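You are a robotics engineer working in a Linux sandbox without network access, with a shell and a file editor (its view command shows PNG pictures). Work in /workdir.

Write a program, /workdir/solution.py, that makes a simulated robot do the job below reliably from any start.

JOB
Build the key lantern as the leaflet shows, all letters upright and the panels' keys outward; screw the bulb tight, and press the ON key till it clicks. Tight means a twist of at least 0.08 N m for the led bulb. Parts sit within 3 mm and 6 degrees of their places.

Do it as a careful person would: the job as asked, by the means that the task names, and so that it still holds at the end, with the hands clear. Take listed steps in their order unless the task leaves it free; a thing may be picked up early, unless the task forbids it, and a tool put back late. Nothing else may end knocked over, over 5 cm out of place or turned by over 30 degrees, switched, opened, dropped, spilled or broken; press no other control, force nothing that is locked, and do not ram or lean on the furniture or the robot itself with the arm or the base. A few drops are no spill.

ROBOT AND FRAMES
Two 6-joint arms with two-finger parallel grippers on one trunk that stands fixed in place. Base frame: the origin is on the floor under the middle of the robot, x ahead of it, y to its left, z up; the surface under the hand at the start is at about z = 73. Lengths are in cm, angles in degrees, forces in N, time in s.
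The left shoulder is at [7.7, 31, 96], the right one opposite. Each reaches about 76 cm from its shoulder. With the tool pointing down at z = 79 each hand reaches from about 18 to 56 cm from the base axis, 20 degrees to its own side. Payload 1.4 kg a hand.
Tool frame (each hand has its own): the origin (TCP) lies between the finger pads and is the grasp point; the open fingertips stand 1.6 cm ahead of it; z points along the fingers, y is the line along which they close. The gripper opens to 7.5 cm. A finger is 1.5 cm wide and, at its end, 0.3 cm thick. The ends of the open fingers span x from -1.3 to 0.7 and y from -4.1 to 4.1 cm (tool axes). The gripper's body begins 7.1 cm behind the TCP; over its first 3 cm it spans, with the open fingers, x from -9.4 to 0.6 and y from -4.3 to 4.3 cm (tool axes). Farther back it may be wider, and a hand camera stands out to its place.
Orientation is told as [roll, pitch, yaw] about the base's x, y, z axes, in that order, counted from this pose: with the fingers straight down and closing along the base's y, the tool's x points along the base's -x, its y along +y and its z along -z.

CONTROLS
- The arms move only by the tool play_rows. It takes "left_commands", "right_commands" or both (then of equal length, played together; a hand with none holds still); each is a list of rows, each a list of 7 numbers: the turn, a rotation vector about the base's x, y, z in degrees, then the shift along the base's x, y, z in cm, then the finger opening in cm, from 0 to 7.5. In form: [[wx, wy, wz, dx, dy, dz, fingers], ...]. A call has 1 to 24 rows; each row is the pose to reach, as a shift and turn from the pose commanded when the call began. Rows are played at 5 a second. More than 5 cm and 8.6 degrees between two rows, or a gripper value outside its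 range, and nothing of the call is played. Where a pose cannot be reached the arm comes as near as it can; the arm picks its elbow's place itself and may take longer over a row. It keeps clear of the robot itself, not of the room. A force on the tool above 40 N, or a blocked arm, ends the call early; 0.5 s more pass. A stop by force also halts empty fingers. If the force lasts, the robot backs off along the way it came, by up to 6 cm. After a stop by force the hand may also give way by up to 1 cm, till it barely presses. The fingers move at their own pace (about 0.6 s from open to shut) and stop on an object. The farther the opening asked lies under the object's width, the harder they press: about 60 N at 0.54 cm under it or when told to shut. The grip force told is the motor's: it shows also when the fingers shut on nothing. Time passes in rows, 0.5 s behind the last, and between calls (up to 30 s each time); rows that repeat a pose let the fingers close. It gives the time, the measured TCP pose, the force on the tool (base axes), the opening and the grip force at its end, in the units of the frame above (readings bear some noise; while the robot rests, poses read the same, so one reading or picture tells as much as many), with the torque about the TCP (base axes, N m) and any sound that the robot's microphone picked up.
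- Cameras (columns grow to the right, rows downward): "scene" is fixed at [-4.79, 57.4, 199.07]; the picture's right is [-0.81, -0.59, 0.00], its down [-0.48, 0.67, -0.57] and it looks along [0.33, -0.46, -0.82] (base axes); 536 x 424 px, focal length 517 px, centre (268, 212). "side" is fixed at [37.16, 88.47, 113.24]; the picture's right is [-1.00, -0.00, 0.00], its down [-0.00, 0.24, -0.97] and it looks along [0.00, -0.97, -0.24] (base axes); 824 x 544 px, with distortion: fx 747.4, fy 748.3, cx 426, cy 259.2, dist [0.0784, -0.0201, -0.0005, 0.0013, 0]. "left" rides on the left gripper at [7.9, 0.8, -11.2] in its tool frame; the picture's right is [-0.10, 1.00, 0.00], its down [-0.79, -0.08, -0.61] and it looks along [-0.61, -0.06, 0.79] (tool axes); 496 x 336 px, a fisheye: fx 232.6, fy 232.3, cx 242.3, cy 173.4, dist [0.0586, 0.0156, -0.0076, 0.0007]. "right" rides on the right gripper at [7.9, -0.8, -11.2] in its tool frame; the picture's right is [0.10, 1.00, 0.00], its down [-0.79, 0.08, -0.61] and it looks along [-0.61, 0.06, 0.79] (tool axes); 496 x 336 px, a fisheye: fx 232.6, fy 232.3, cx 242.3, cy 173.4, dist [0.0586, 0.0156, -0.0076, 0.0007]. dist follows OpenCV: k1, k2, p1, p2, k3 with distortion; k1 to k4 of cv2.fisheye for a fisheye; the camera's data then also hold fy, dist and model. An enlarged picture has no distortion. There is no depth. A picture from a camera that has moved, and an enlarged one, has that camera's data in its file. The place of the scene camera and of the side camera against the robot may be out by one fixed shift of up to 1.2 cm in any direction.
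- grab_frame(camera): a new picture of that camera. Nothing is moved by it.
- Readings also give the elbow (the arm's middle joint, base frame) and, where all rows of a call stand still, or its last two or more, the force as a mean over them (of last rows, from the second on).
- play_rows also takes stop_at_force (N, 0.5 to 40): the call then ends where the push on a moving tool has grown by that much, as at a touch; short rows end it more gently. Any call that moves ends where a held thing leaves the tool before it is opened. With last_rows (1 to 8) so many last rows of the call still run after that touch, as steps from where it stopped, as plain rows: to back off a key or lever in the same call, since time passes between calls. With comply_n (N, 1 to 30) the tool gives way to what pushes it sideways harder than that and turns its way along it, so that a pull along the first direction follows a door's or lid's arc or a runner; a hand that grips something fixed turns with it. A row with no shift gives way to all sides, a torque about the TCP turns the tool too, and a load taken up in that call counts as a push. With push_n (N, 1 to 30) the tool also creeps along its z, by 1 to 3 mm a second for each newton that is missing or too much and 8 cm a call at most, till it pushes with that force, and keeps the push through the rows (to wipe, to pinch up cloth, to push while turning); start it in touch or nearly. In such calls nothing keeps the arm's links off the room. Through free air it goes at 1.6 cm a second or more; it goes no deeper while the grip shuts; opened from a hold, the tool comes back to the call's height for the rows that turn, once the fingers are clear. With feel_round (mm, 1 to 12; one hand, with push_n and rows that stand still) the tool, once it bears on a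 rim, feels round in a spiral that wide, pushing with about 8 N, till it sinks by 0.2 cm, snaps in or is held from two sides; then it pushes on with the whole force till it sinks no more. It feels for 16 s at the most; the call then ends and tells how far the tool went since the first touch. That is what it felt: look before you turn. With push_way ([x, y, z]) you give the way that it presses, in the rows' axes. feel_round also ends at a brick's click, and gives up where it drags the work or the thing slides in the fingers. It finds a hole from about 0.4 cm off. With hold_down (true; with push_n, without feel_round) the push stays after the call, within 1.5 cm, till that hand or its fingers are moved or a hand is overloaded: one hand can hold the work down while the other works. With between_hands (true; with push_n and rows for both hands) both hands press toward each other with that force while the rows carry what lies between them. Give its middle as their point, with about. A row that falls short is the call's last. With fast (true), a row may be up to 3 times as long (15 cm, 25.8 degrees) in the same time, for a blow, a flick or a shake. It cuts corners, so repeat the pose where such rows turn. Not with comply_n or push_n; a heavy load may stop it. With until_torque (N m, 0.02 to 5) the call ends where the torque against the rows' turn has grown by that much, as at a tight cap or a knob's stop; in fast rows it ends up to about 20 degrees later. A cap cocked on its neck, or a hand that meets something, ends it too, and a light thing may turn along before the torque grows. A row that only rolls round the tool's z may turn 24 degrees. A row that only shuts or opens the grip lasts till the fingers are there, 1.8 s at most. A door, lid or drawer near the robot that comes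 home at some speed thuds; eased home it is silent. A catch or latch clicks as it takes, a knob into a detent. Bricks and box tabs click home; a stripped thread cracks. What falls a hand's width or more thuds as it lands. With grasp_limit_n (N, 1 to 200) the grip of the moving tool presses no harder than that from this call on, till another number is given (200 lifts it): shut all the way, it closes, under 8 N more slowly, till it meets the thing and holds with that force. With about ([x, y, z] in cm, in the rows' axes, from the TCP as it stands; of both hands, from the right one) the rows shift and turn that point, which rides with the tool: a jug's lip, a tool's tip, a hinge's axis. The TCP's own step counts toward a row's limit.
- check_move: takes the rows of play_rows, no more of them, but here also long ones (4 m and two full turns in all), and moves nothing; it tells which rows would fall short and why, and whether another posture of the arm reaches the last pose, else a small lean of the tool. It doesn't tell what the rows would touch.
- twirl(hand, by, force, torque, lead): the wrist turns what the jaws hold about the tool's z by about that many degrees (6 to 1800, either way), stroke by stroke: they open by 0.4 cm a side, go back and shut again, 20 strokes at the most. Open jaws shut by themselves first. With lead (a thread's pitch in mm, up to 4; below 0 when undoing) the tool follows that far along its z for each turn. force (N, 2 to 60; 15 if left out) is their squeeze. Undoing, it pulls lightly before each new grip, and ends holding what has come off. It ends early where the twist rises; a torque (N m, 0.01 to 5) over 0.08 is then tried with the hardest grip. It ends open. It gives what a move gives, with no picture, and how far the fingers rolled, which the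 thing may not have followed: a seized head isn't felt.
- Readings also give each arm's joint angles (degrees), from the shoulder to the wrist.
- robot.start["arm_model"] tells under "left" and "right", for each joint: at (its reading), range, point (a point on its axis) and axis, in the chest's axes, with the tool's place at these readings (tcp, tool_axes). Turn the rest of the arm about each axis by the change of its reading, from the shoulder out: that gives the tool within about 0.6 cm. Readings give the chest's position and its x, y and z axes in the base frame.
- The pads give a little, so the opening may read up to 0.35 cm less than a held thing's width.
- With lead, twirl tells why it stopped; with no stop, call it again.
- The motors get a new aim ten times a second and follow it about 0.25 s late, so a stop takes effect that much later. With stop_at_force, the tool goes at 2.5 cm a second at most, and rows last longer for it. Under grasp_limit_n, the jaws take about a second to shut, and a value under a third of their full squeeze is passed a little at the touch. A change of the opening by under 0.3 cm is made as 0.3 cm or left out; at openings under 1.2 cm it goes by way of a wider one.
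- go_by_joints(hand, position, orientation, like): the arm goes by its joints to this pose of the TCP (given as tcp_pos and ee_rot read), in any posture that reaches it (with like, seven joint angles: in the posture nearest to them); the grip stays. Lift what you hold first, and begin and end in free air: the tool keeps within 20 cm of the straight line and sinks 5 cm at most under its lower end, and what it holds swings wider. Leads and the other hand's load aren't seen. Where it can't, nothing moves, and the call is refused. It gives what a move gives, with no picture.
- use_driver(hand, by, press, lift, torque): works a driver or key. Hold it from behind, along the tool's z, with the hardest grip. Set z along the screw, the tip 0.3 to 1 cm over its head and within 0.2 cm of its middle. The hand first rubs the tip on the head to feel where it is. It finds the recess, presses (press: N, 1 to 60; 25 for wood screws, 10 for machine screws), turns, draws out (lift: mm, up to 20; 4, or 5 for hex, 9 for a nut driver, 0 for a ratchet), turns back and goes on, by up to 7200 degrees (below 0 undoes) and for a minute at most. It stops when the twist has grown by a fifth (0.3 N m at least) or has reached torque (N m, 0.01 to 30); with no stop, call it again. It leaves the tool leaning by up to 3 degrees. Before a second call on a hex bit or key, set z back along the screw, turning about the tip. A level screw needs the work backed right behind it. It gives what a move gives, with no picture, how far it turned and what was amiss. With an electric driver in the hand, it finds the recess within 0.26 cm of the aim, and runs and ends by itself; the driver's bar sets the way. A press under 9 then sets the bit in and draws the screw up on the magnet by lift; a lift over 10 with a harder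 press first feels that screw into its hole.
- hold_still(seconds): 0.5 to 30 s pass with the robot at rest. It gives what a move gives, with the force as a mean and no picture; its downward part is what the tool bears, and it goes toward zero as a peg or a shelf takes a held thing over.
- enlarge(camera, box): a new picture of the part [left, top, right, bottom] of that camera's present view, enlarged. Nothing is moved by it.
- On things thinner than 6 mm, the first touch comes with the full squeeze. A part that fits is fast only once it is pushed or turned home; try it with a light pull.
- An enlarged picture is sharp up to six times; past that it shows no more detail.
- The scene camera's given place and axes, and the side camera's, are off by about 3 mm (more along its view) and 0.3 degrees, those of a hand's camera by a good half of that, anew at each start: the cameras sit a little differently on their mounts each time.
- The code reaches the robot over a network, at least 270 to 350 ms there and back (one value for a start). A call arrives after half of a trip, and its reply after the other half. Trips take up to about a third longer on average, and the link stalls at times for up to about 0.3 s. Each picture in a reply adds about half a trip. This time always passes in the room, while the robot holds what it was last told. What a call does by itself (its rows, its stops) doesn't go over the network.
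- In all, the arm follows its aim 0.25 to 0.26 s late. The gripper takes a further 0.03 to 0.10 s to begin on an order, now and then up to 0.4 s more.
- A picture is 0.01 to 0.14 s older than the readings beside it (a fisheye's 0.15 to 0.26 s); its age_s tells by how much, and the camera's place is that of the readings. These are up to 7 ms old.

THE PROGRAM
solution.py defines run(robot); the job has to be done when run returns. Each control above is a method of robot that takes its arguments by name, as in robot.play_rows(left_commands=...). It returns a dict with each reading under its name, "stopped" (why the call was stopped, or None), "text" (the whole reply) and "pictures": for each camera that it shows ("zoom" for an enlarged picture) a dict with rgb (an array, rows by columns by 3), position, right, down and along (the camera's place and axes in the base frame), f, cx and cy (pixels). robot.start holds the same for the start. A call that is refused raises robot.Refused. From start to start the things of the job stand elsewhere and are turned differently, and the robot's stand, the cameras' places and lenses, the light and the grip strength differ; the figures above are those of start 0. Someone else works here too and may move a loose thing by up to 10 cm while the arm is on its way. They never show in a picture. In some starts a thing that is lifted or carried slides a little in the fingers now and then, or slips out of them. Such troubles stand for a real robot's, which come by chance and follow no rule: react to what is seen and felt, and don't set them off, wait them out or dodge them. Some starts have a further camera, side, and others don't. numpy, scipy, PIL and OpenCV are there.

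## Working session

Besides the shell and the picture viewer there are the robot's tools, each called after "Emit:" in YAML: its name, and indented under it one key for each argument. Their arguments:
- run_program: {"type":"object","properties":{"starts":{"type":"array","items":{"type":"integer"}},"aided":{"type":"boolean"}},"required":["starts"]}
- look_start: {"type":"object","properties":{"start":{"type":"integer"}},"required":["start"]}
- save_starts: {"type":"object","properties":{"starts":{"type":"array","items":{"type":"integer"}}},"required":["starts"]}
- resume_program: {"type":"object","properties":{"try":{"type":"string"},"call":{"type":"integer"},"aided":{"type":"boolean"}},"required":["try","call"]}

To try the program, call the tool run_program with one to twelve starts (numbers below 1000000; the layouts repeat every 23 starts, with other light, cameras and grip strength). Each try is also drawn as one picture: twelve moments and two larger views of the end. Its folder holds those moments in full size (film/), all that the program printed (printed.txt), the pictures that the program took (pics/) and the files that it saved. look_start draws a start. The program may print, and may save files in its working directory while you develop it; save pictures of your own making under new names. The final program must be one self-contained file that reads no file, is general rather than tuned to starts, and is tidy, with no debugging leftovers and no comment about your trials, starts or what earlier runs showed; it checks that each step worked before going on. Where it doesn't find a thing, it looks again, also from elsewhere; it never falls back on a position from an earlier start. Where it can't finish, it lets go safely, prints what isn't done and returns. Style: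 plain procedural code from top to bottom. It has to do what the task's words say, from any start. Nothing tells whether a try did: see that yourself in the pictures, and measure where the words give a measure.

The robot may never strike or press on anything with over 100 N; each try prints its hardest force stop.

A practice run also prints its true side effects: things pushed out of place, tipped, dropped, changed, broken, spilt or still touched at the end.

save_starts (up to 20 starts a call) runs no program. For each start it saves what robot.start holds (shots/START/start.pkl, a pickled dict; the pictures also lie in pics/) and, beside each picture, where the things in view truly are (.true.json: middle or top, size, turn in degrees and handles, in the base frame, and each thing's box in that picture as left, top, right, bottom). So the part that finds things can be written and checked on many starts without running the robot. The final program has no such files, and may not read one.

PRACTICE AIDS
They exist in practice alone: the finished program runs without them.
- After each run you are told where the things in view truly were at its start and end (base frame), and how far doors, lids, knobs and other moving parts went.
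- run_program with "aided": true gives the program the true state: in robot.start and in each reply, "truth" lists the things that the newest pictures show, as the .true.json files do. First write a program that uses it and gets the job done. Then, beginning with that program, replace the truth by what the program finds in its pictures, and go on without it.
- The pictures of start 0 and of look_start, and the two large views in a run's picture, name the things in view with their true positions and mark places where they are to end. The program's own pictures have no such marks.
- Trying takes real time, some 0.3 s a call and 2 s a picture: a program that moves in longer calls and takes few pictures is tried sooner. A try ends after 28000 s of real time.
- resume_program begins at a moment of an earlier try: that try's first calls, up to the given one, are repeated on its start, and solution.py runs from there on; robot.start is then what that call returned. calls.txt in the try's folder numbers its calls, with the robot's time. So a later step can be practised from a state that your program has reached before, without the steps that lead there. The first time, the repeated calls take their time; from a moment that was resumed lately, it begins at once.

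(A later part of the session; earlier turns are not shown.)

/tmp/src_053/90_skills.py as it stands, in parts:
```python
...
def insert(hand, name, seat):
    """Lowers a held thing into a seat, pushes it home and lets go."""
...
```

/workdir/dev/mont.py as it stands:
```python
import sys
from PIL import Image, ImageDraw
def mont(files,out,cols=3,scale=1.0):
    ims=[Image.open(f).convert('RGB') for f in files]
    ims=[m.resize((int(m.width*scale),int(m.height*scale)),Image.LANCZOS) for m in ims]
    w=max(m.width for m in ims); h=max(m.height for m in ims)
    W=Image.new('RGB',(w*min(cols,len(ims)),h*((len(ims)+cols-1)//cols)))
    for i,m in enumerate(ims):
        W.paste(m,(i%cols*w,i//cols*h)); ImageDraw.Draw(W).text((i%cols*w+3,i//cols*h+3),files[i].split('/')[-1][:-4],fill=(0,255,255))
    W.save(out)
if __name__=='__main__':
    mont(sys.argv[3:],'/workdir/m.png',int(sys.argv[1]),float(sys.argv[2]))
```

View /workdir/m.png

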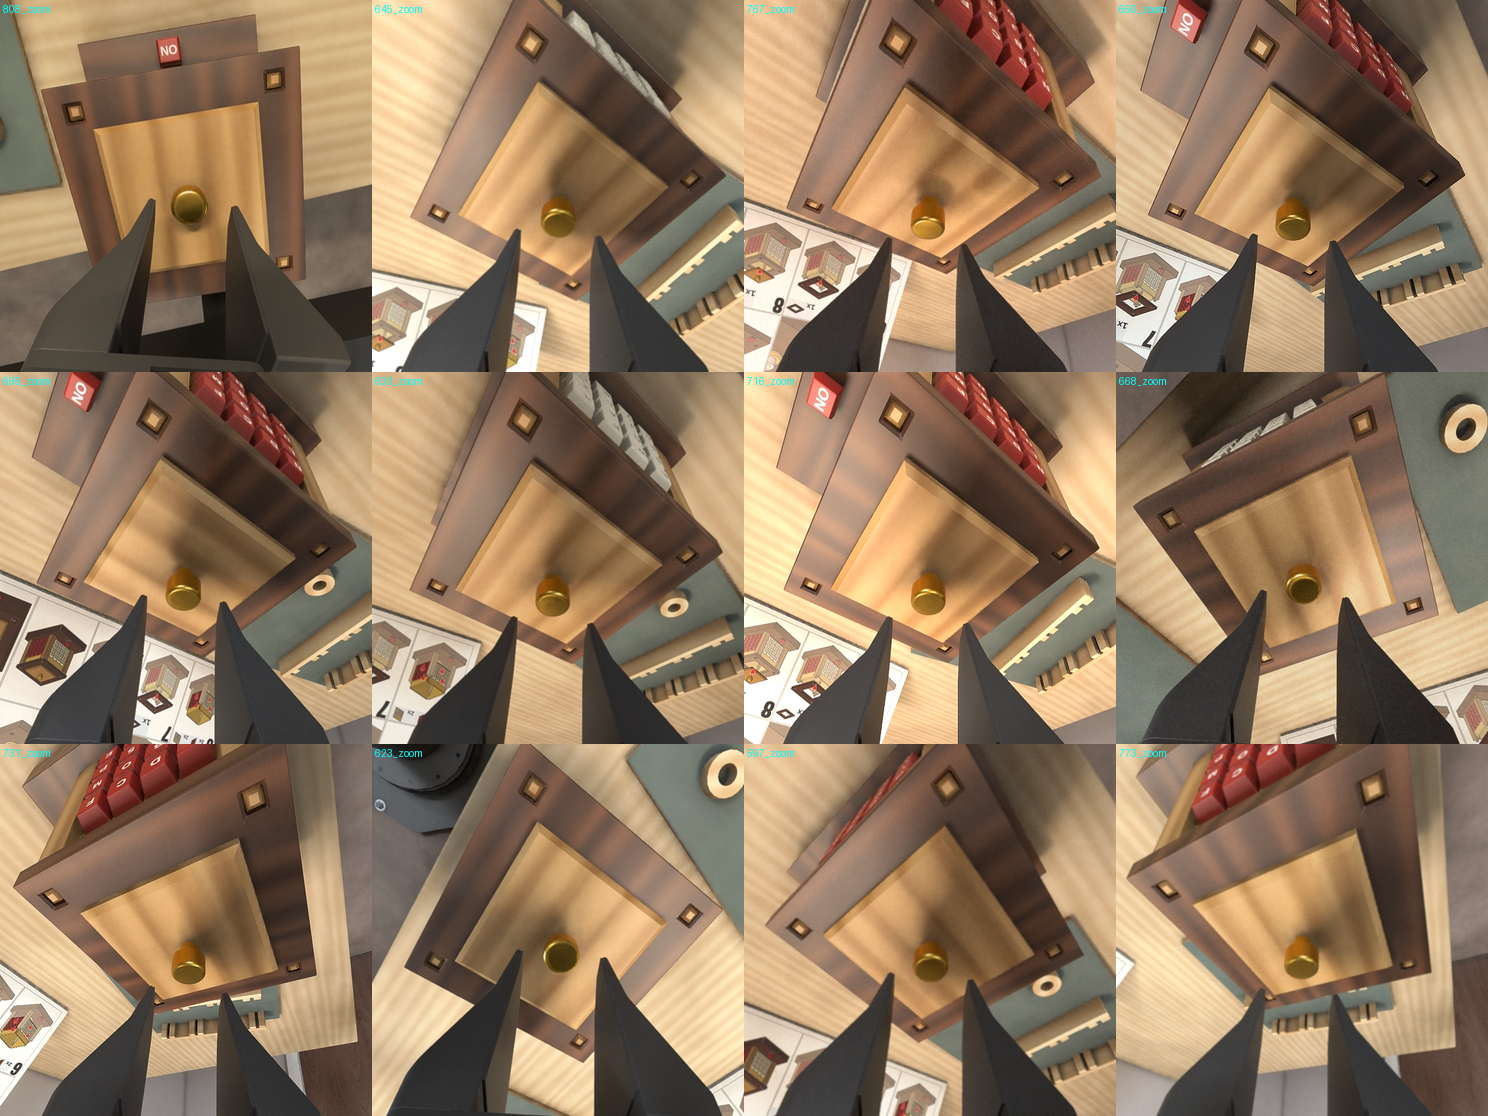

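```bash
cd /workdir; cat runs/053_start1025/pics/773_zoom.json | head -c 600; echo; cat > /tmp/pt.py <<'E'
import glob,sys
sys.path.insert(0,'/workdir/dev')
from PIL import Image, ImageDraw
def pics(s):
    L=[l.split() for l in open(f'/workdir/runs/053_start{s}/calls.txt')]
    t=[float(l[1]) for l in L if l[3] in('grab_frame','enlarge')]
    P=sorted(p for p in glob.glob(f'/workdir/runs/053_start{s}/pics/*.png') if not p.split('/')[-1].startswith('000'))
    assert len(P)==len(t),(len(P),len(t))
    return list(zip(t,P))
def sheet(items,cols,size,out):
    W=Image.new('RGB',(size*cols,size*((len(items)+cols-1)//cols)))
    for i,(lab,p) in enumerate(items):
        m=Image.open(p).convert('RGB'); m.thumbnail((size,size),Image.LANCZOS); W.paste(m,(i%cols*size,i//cols*size)); ImageDraw.Draw(W).text((i%cols*size+3,i//cols*size+3),lab,fill=(0,255,255))
    W.save(out)
if __name__=='__main__':
    items=[]
    for a in sys.argv[3:]:
        s,lo,hi,*st=map(int,a.split(':'))
        items+=[(f'{s} {t:.0f}s',p) for t,p in pics(s) if lo<=t<=hi][::st[0] if st else 1]
    sheet(items,int(sys.argv[1]),int(sys.argv[2]),'/workdir/m.png'); print(len(items))
E
python3 /tmp/pt.py 7 215 1025:935:1110 1022:790:885
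```

```text
{"position": [32.98, -13.23, 100.87], "right": [-0.9015, 0.4323, 0.021], "down": [0.2031, 0.3798, 0.9024], "along": [0.3821, 0.8178, -0.4303], "f": 389.0, "cx": 243.3, "cy": 381.7, "age_s": 0.23}
50
```

View /workdir/m.png

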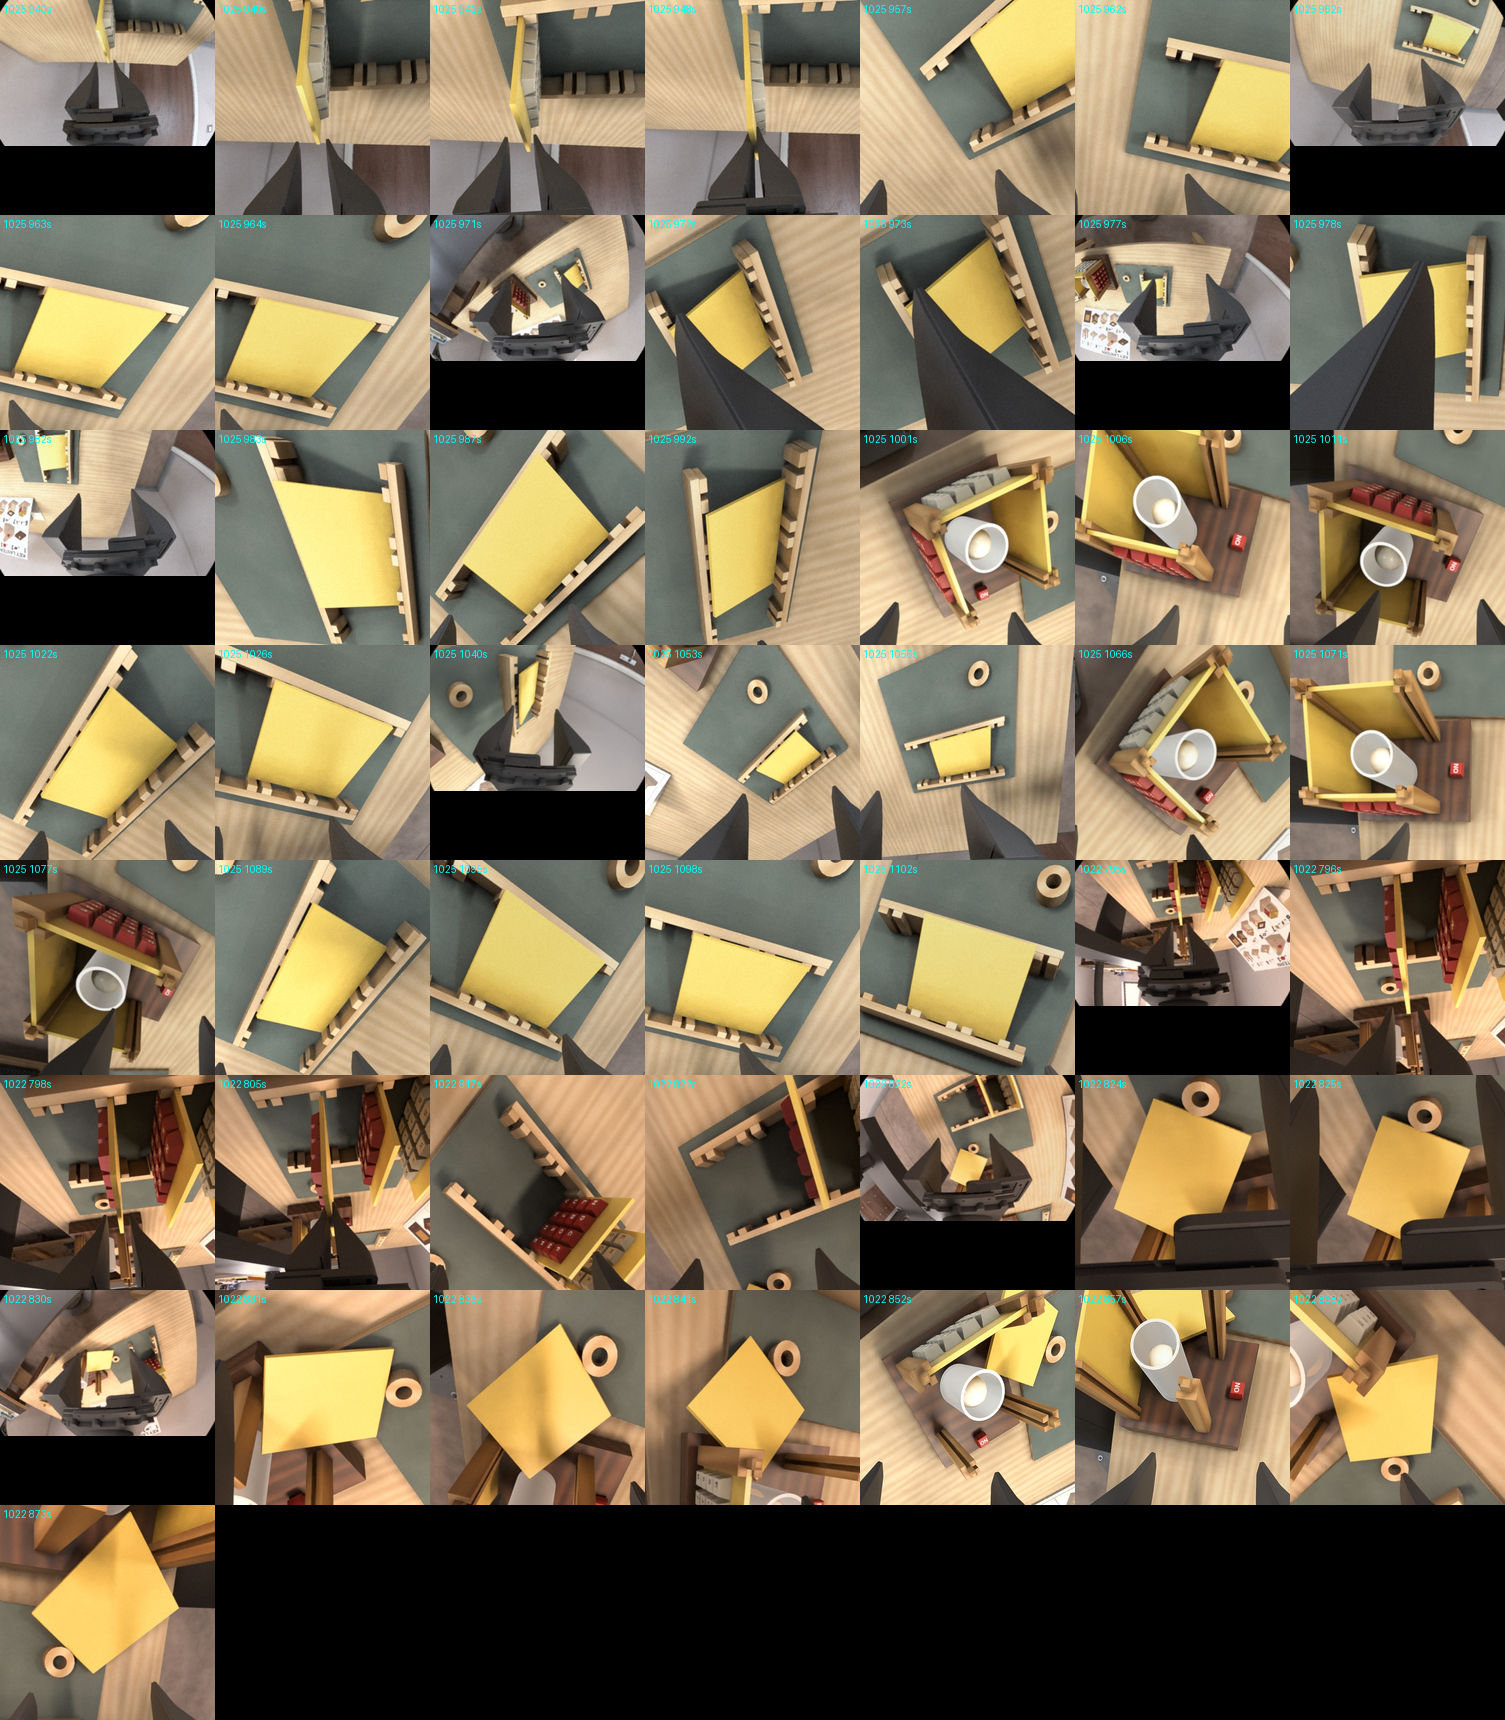

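```bash
cd /workdir; python3 /tmp/pt.py 6 250 1025:1160:1292 1022:935:1004; cp m.png m1.png;  python3 /tmp/pt.py 8 185 1016:300:800:2 1014:175:500:3; cp m.png m2.png
```

```text
22
52
```

View /workdir/m1.png

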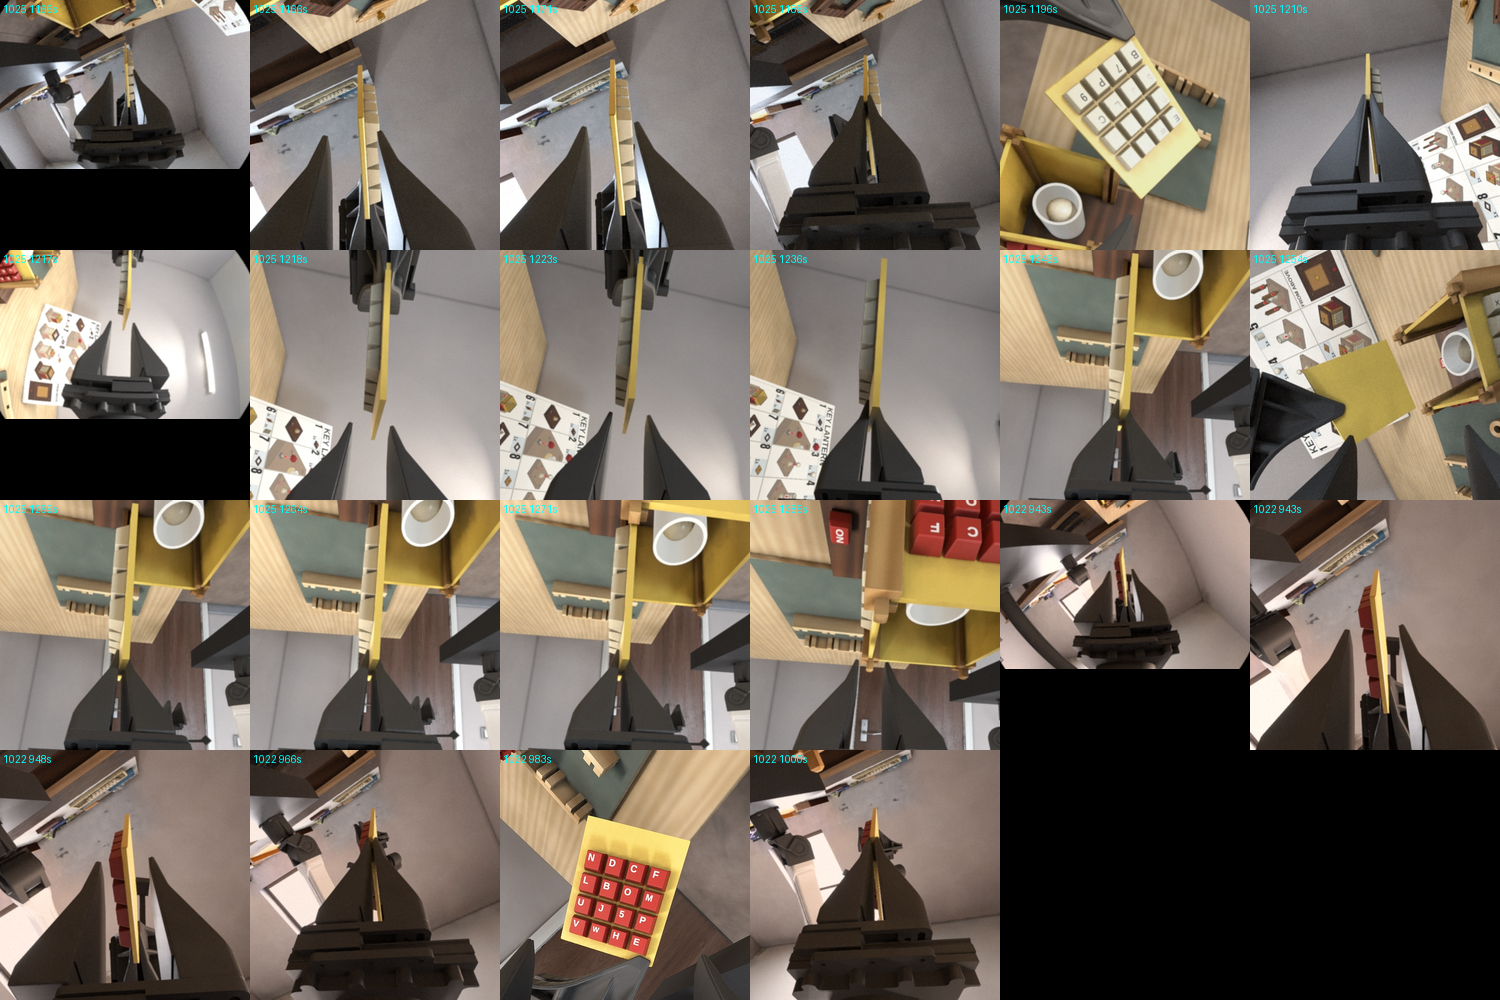

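View /workdir/m2.png

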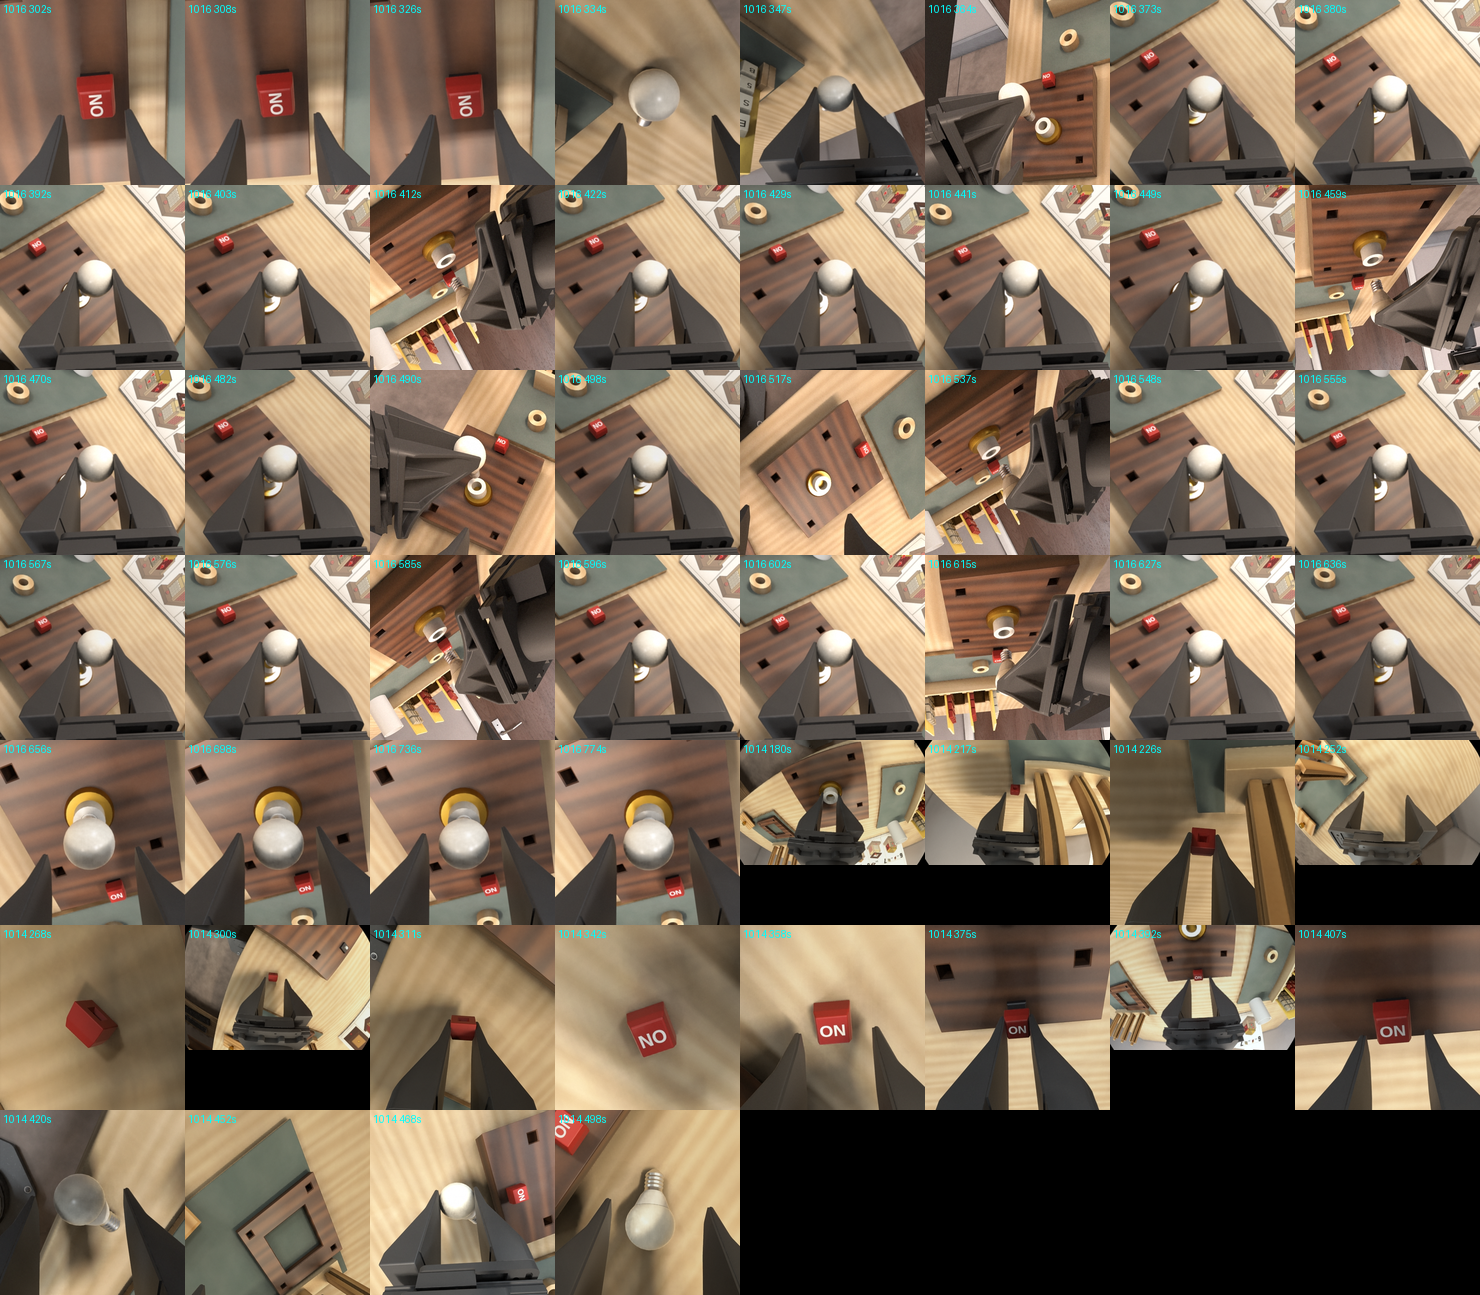

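```bash
cd /workdir; python3 /tmp/pt.py 4 330 1019:505:525 1019:1008:1022 1024:895:918 ; cp m.png m1.png; ls -S runs/00[1-4]*/pics/*zoom.png 2>/dev/null | head -8; ls *.png | head -40; cmp solution.py runs/053_start1014/solution.py && echo same
```

```text
3
runs/004_start0/pics/004_zoom.png
runs/004_start0/pics/005_zoom.png
runs/004_start0/pics/001_zoom.png
runs/004_start0/pics/002_zoom.png
runs/004_start0/pics/003_zoom.png
m.png
m1.png
m2.png
m_end.png
same
```

View /workdir/m1.png

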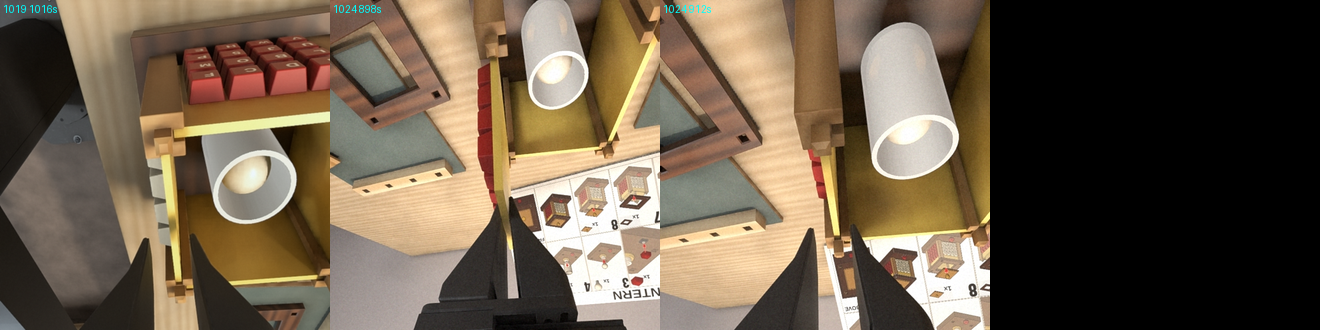

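```bash
cd /workdir; python3 dev/mont.py 3 0.9 runs/004_start0/pics/00[1-5]_zoom.png
```

```text
(no output)
```

View /workdir/m.png

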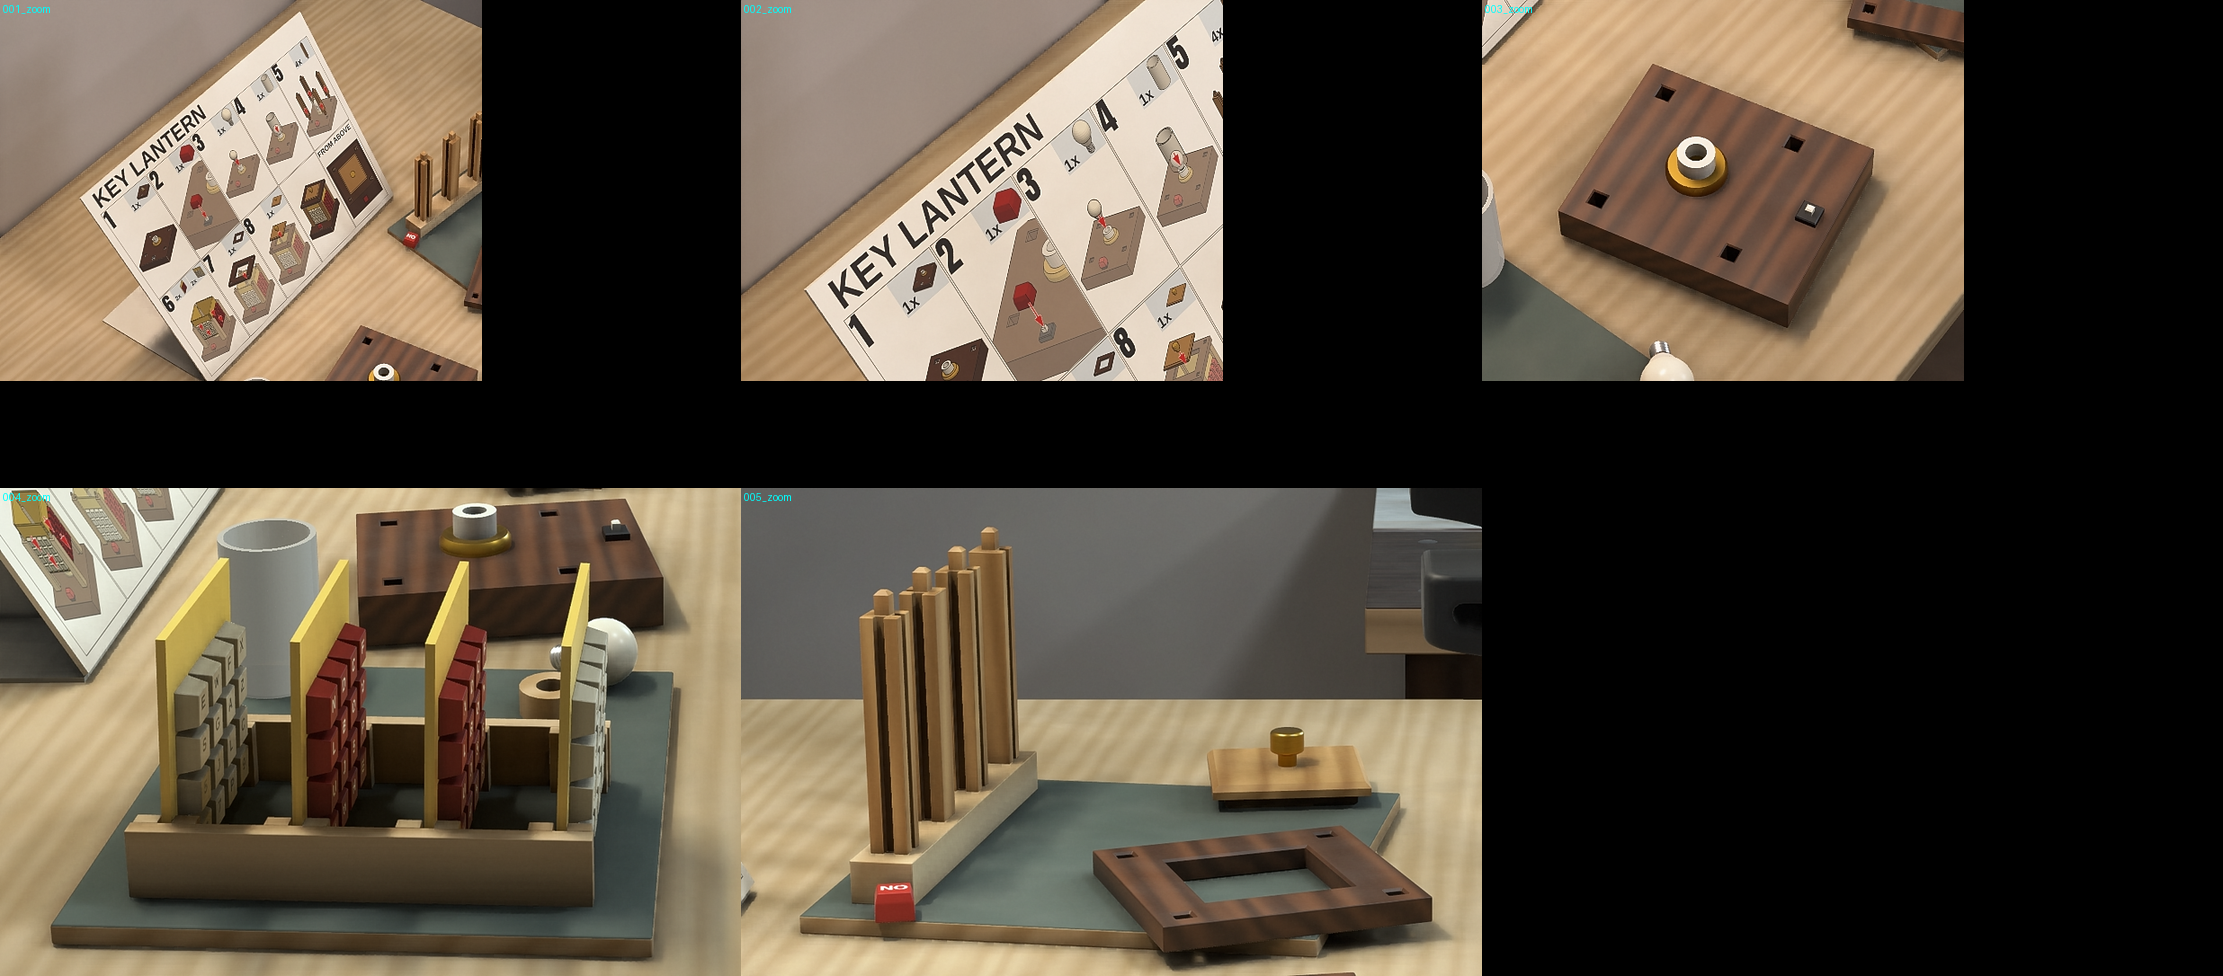

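```bash
cd /workdir; python3 /tmp/pt.py 10 150 1014:1010:1420:2 1020:830:990:2 1018:515:665:2 1019:165:335:2
```

```text
68
```

View /workdir/m.png

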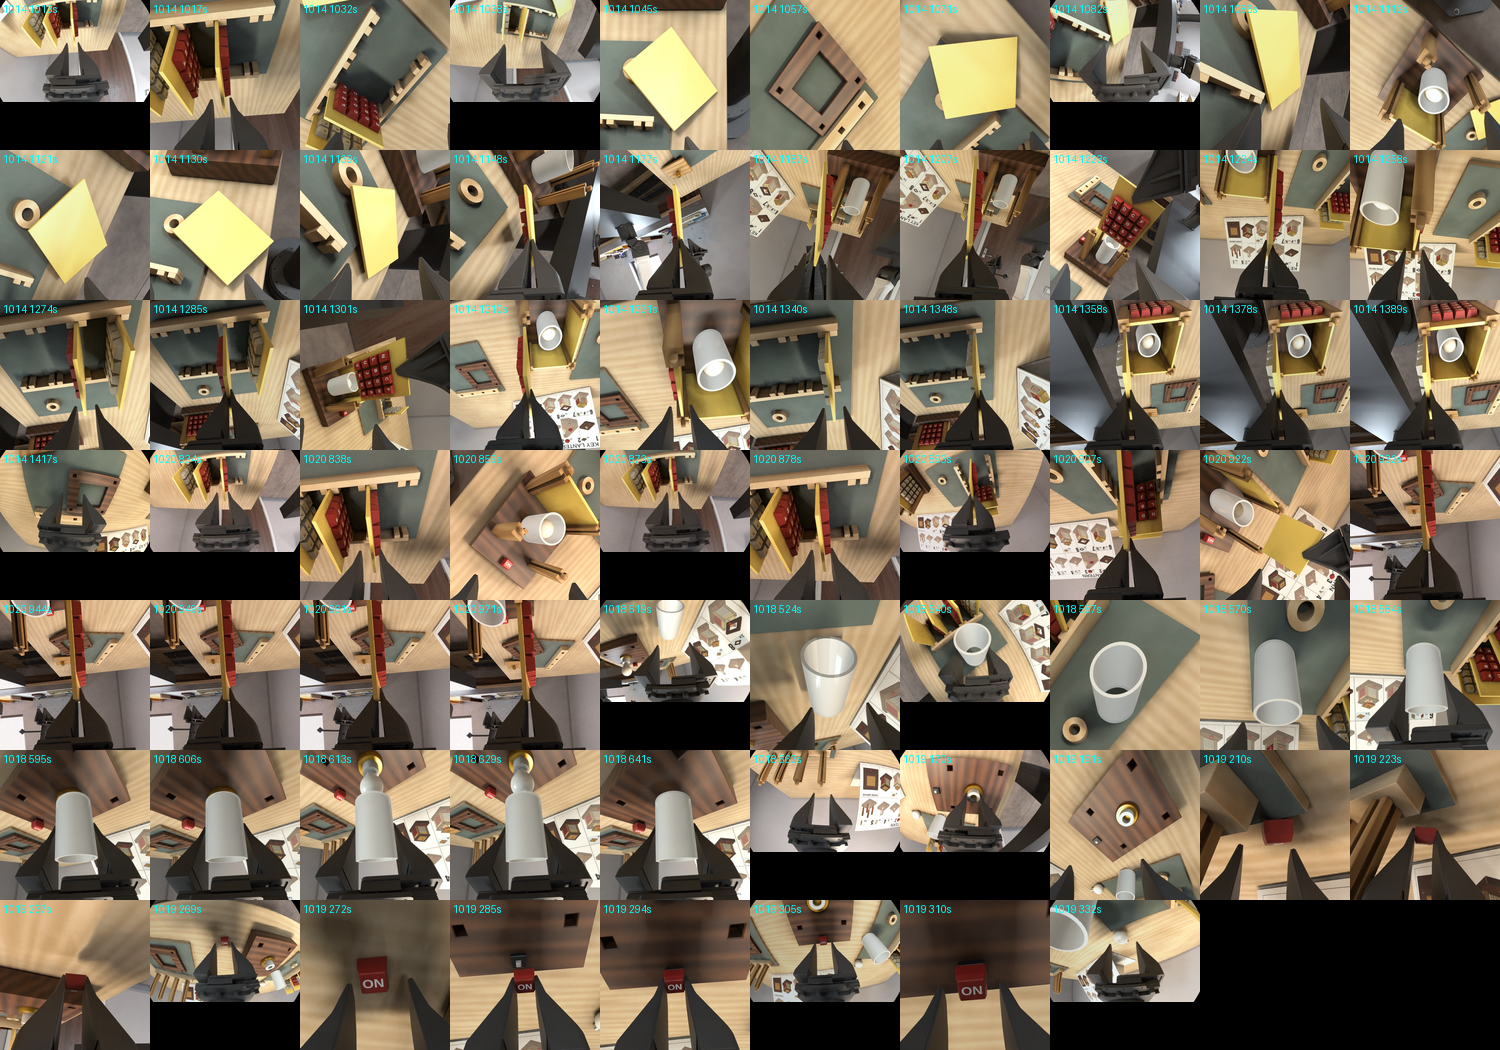

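```bash
cd /workdir; python3 /tmp/pt.py 10 150 1015:180:235:2 1015:760:800 1016:190:300:2 1017:148:200:2 1017:500:545:2 1017:955:990 1018:930:965 1021:1000:1040
```

```text
44
```

View /workdir/m.png

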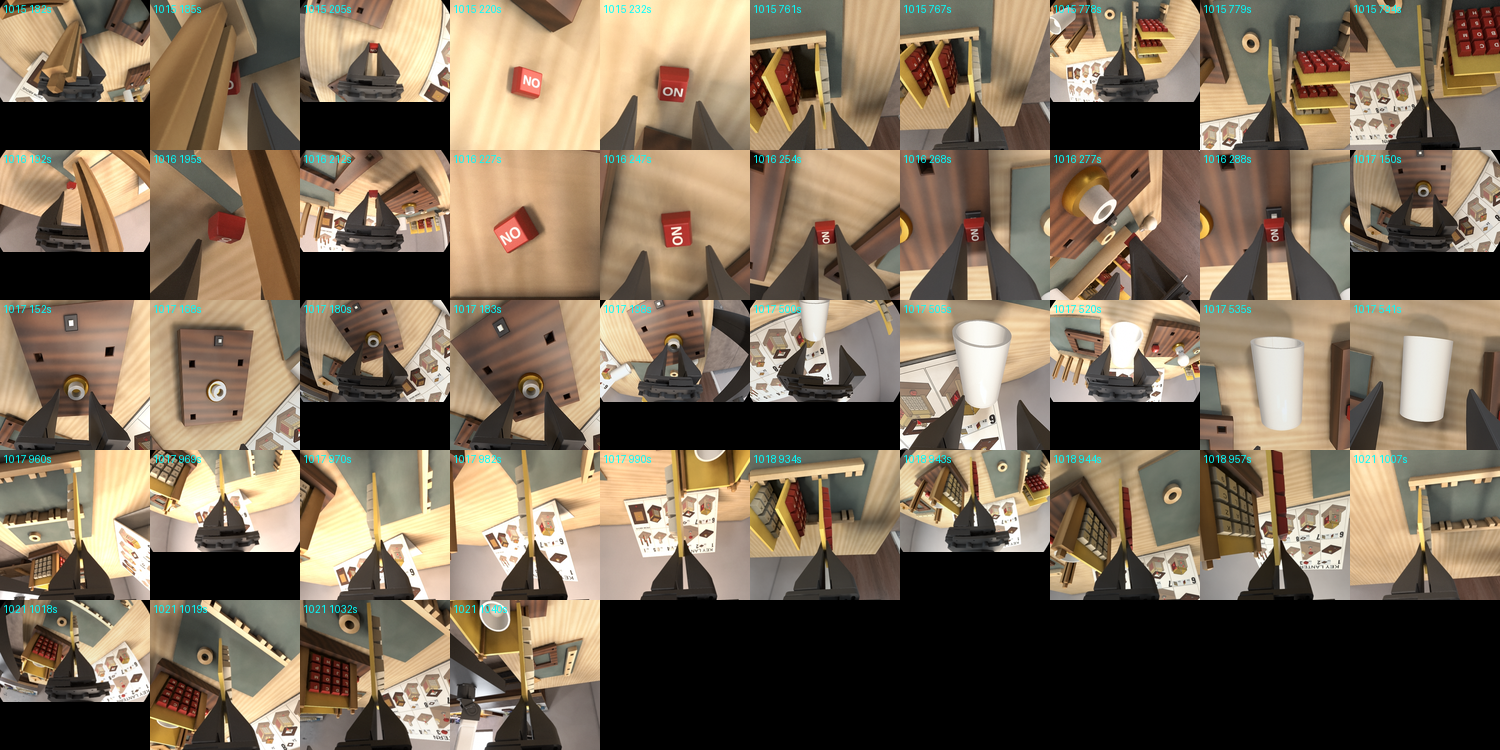

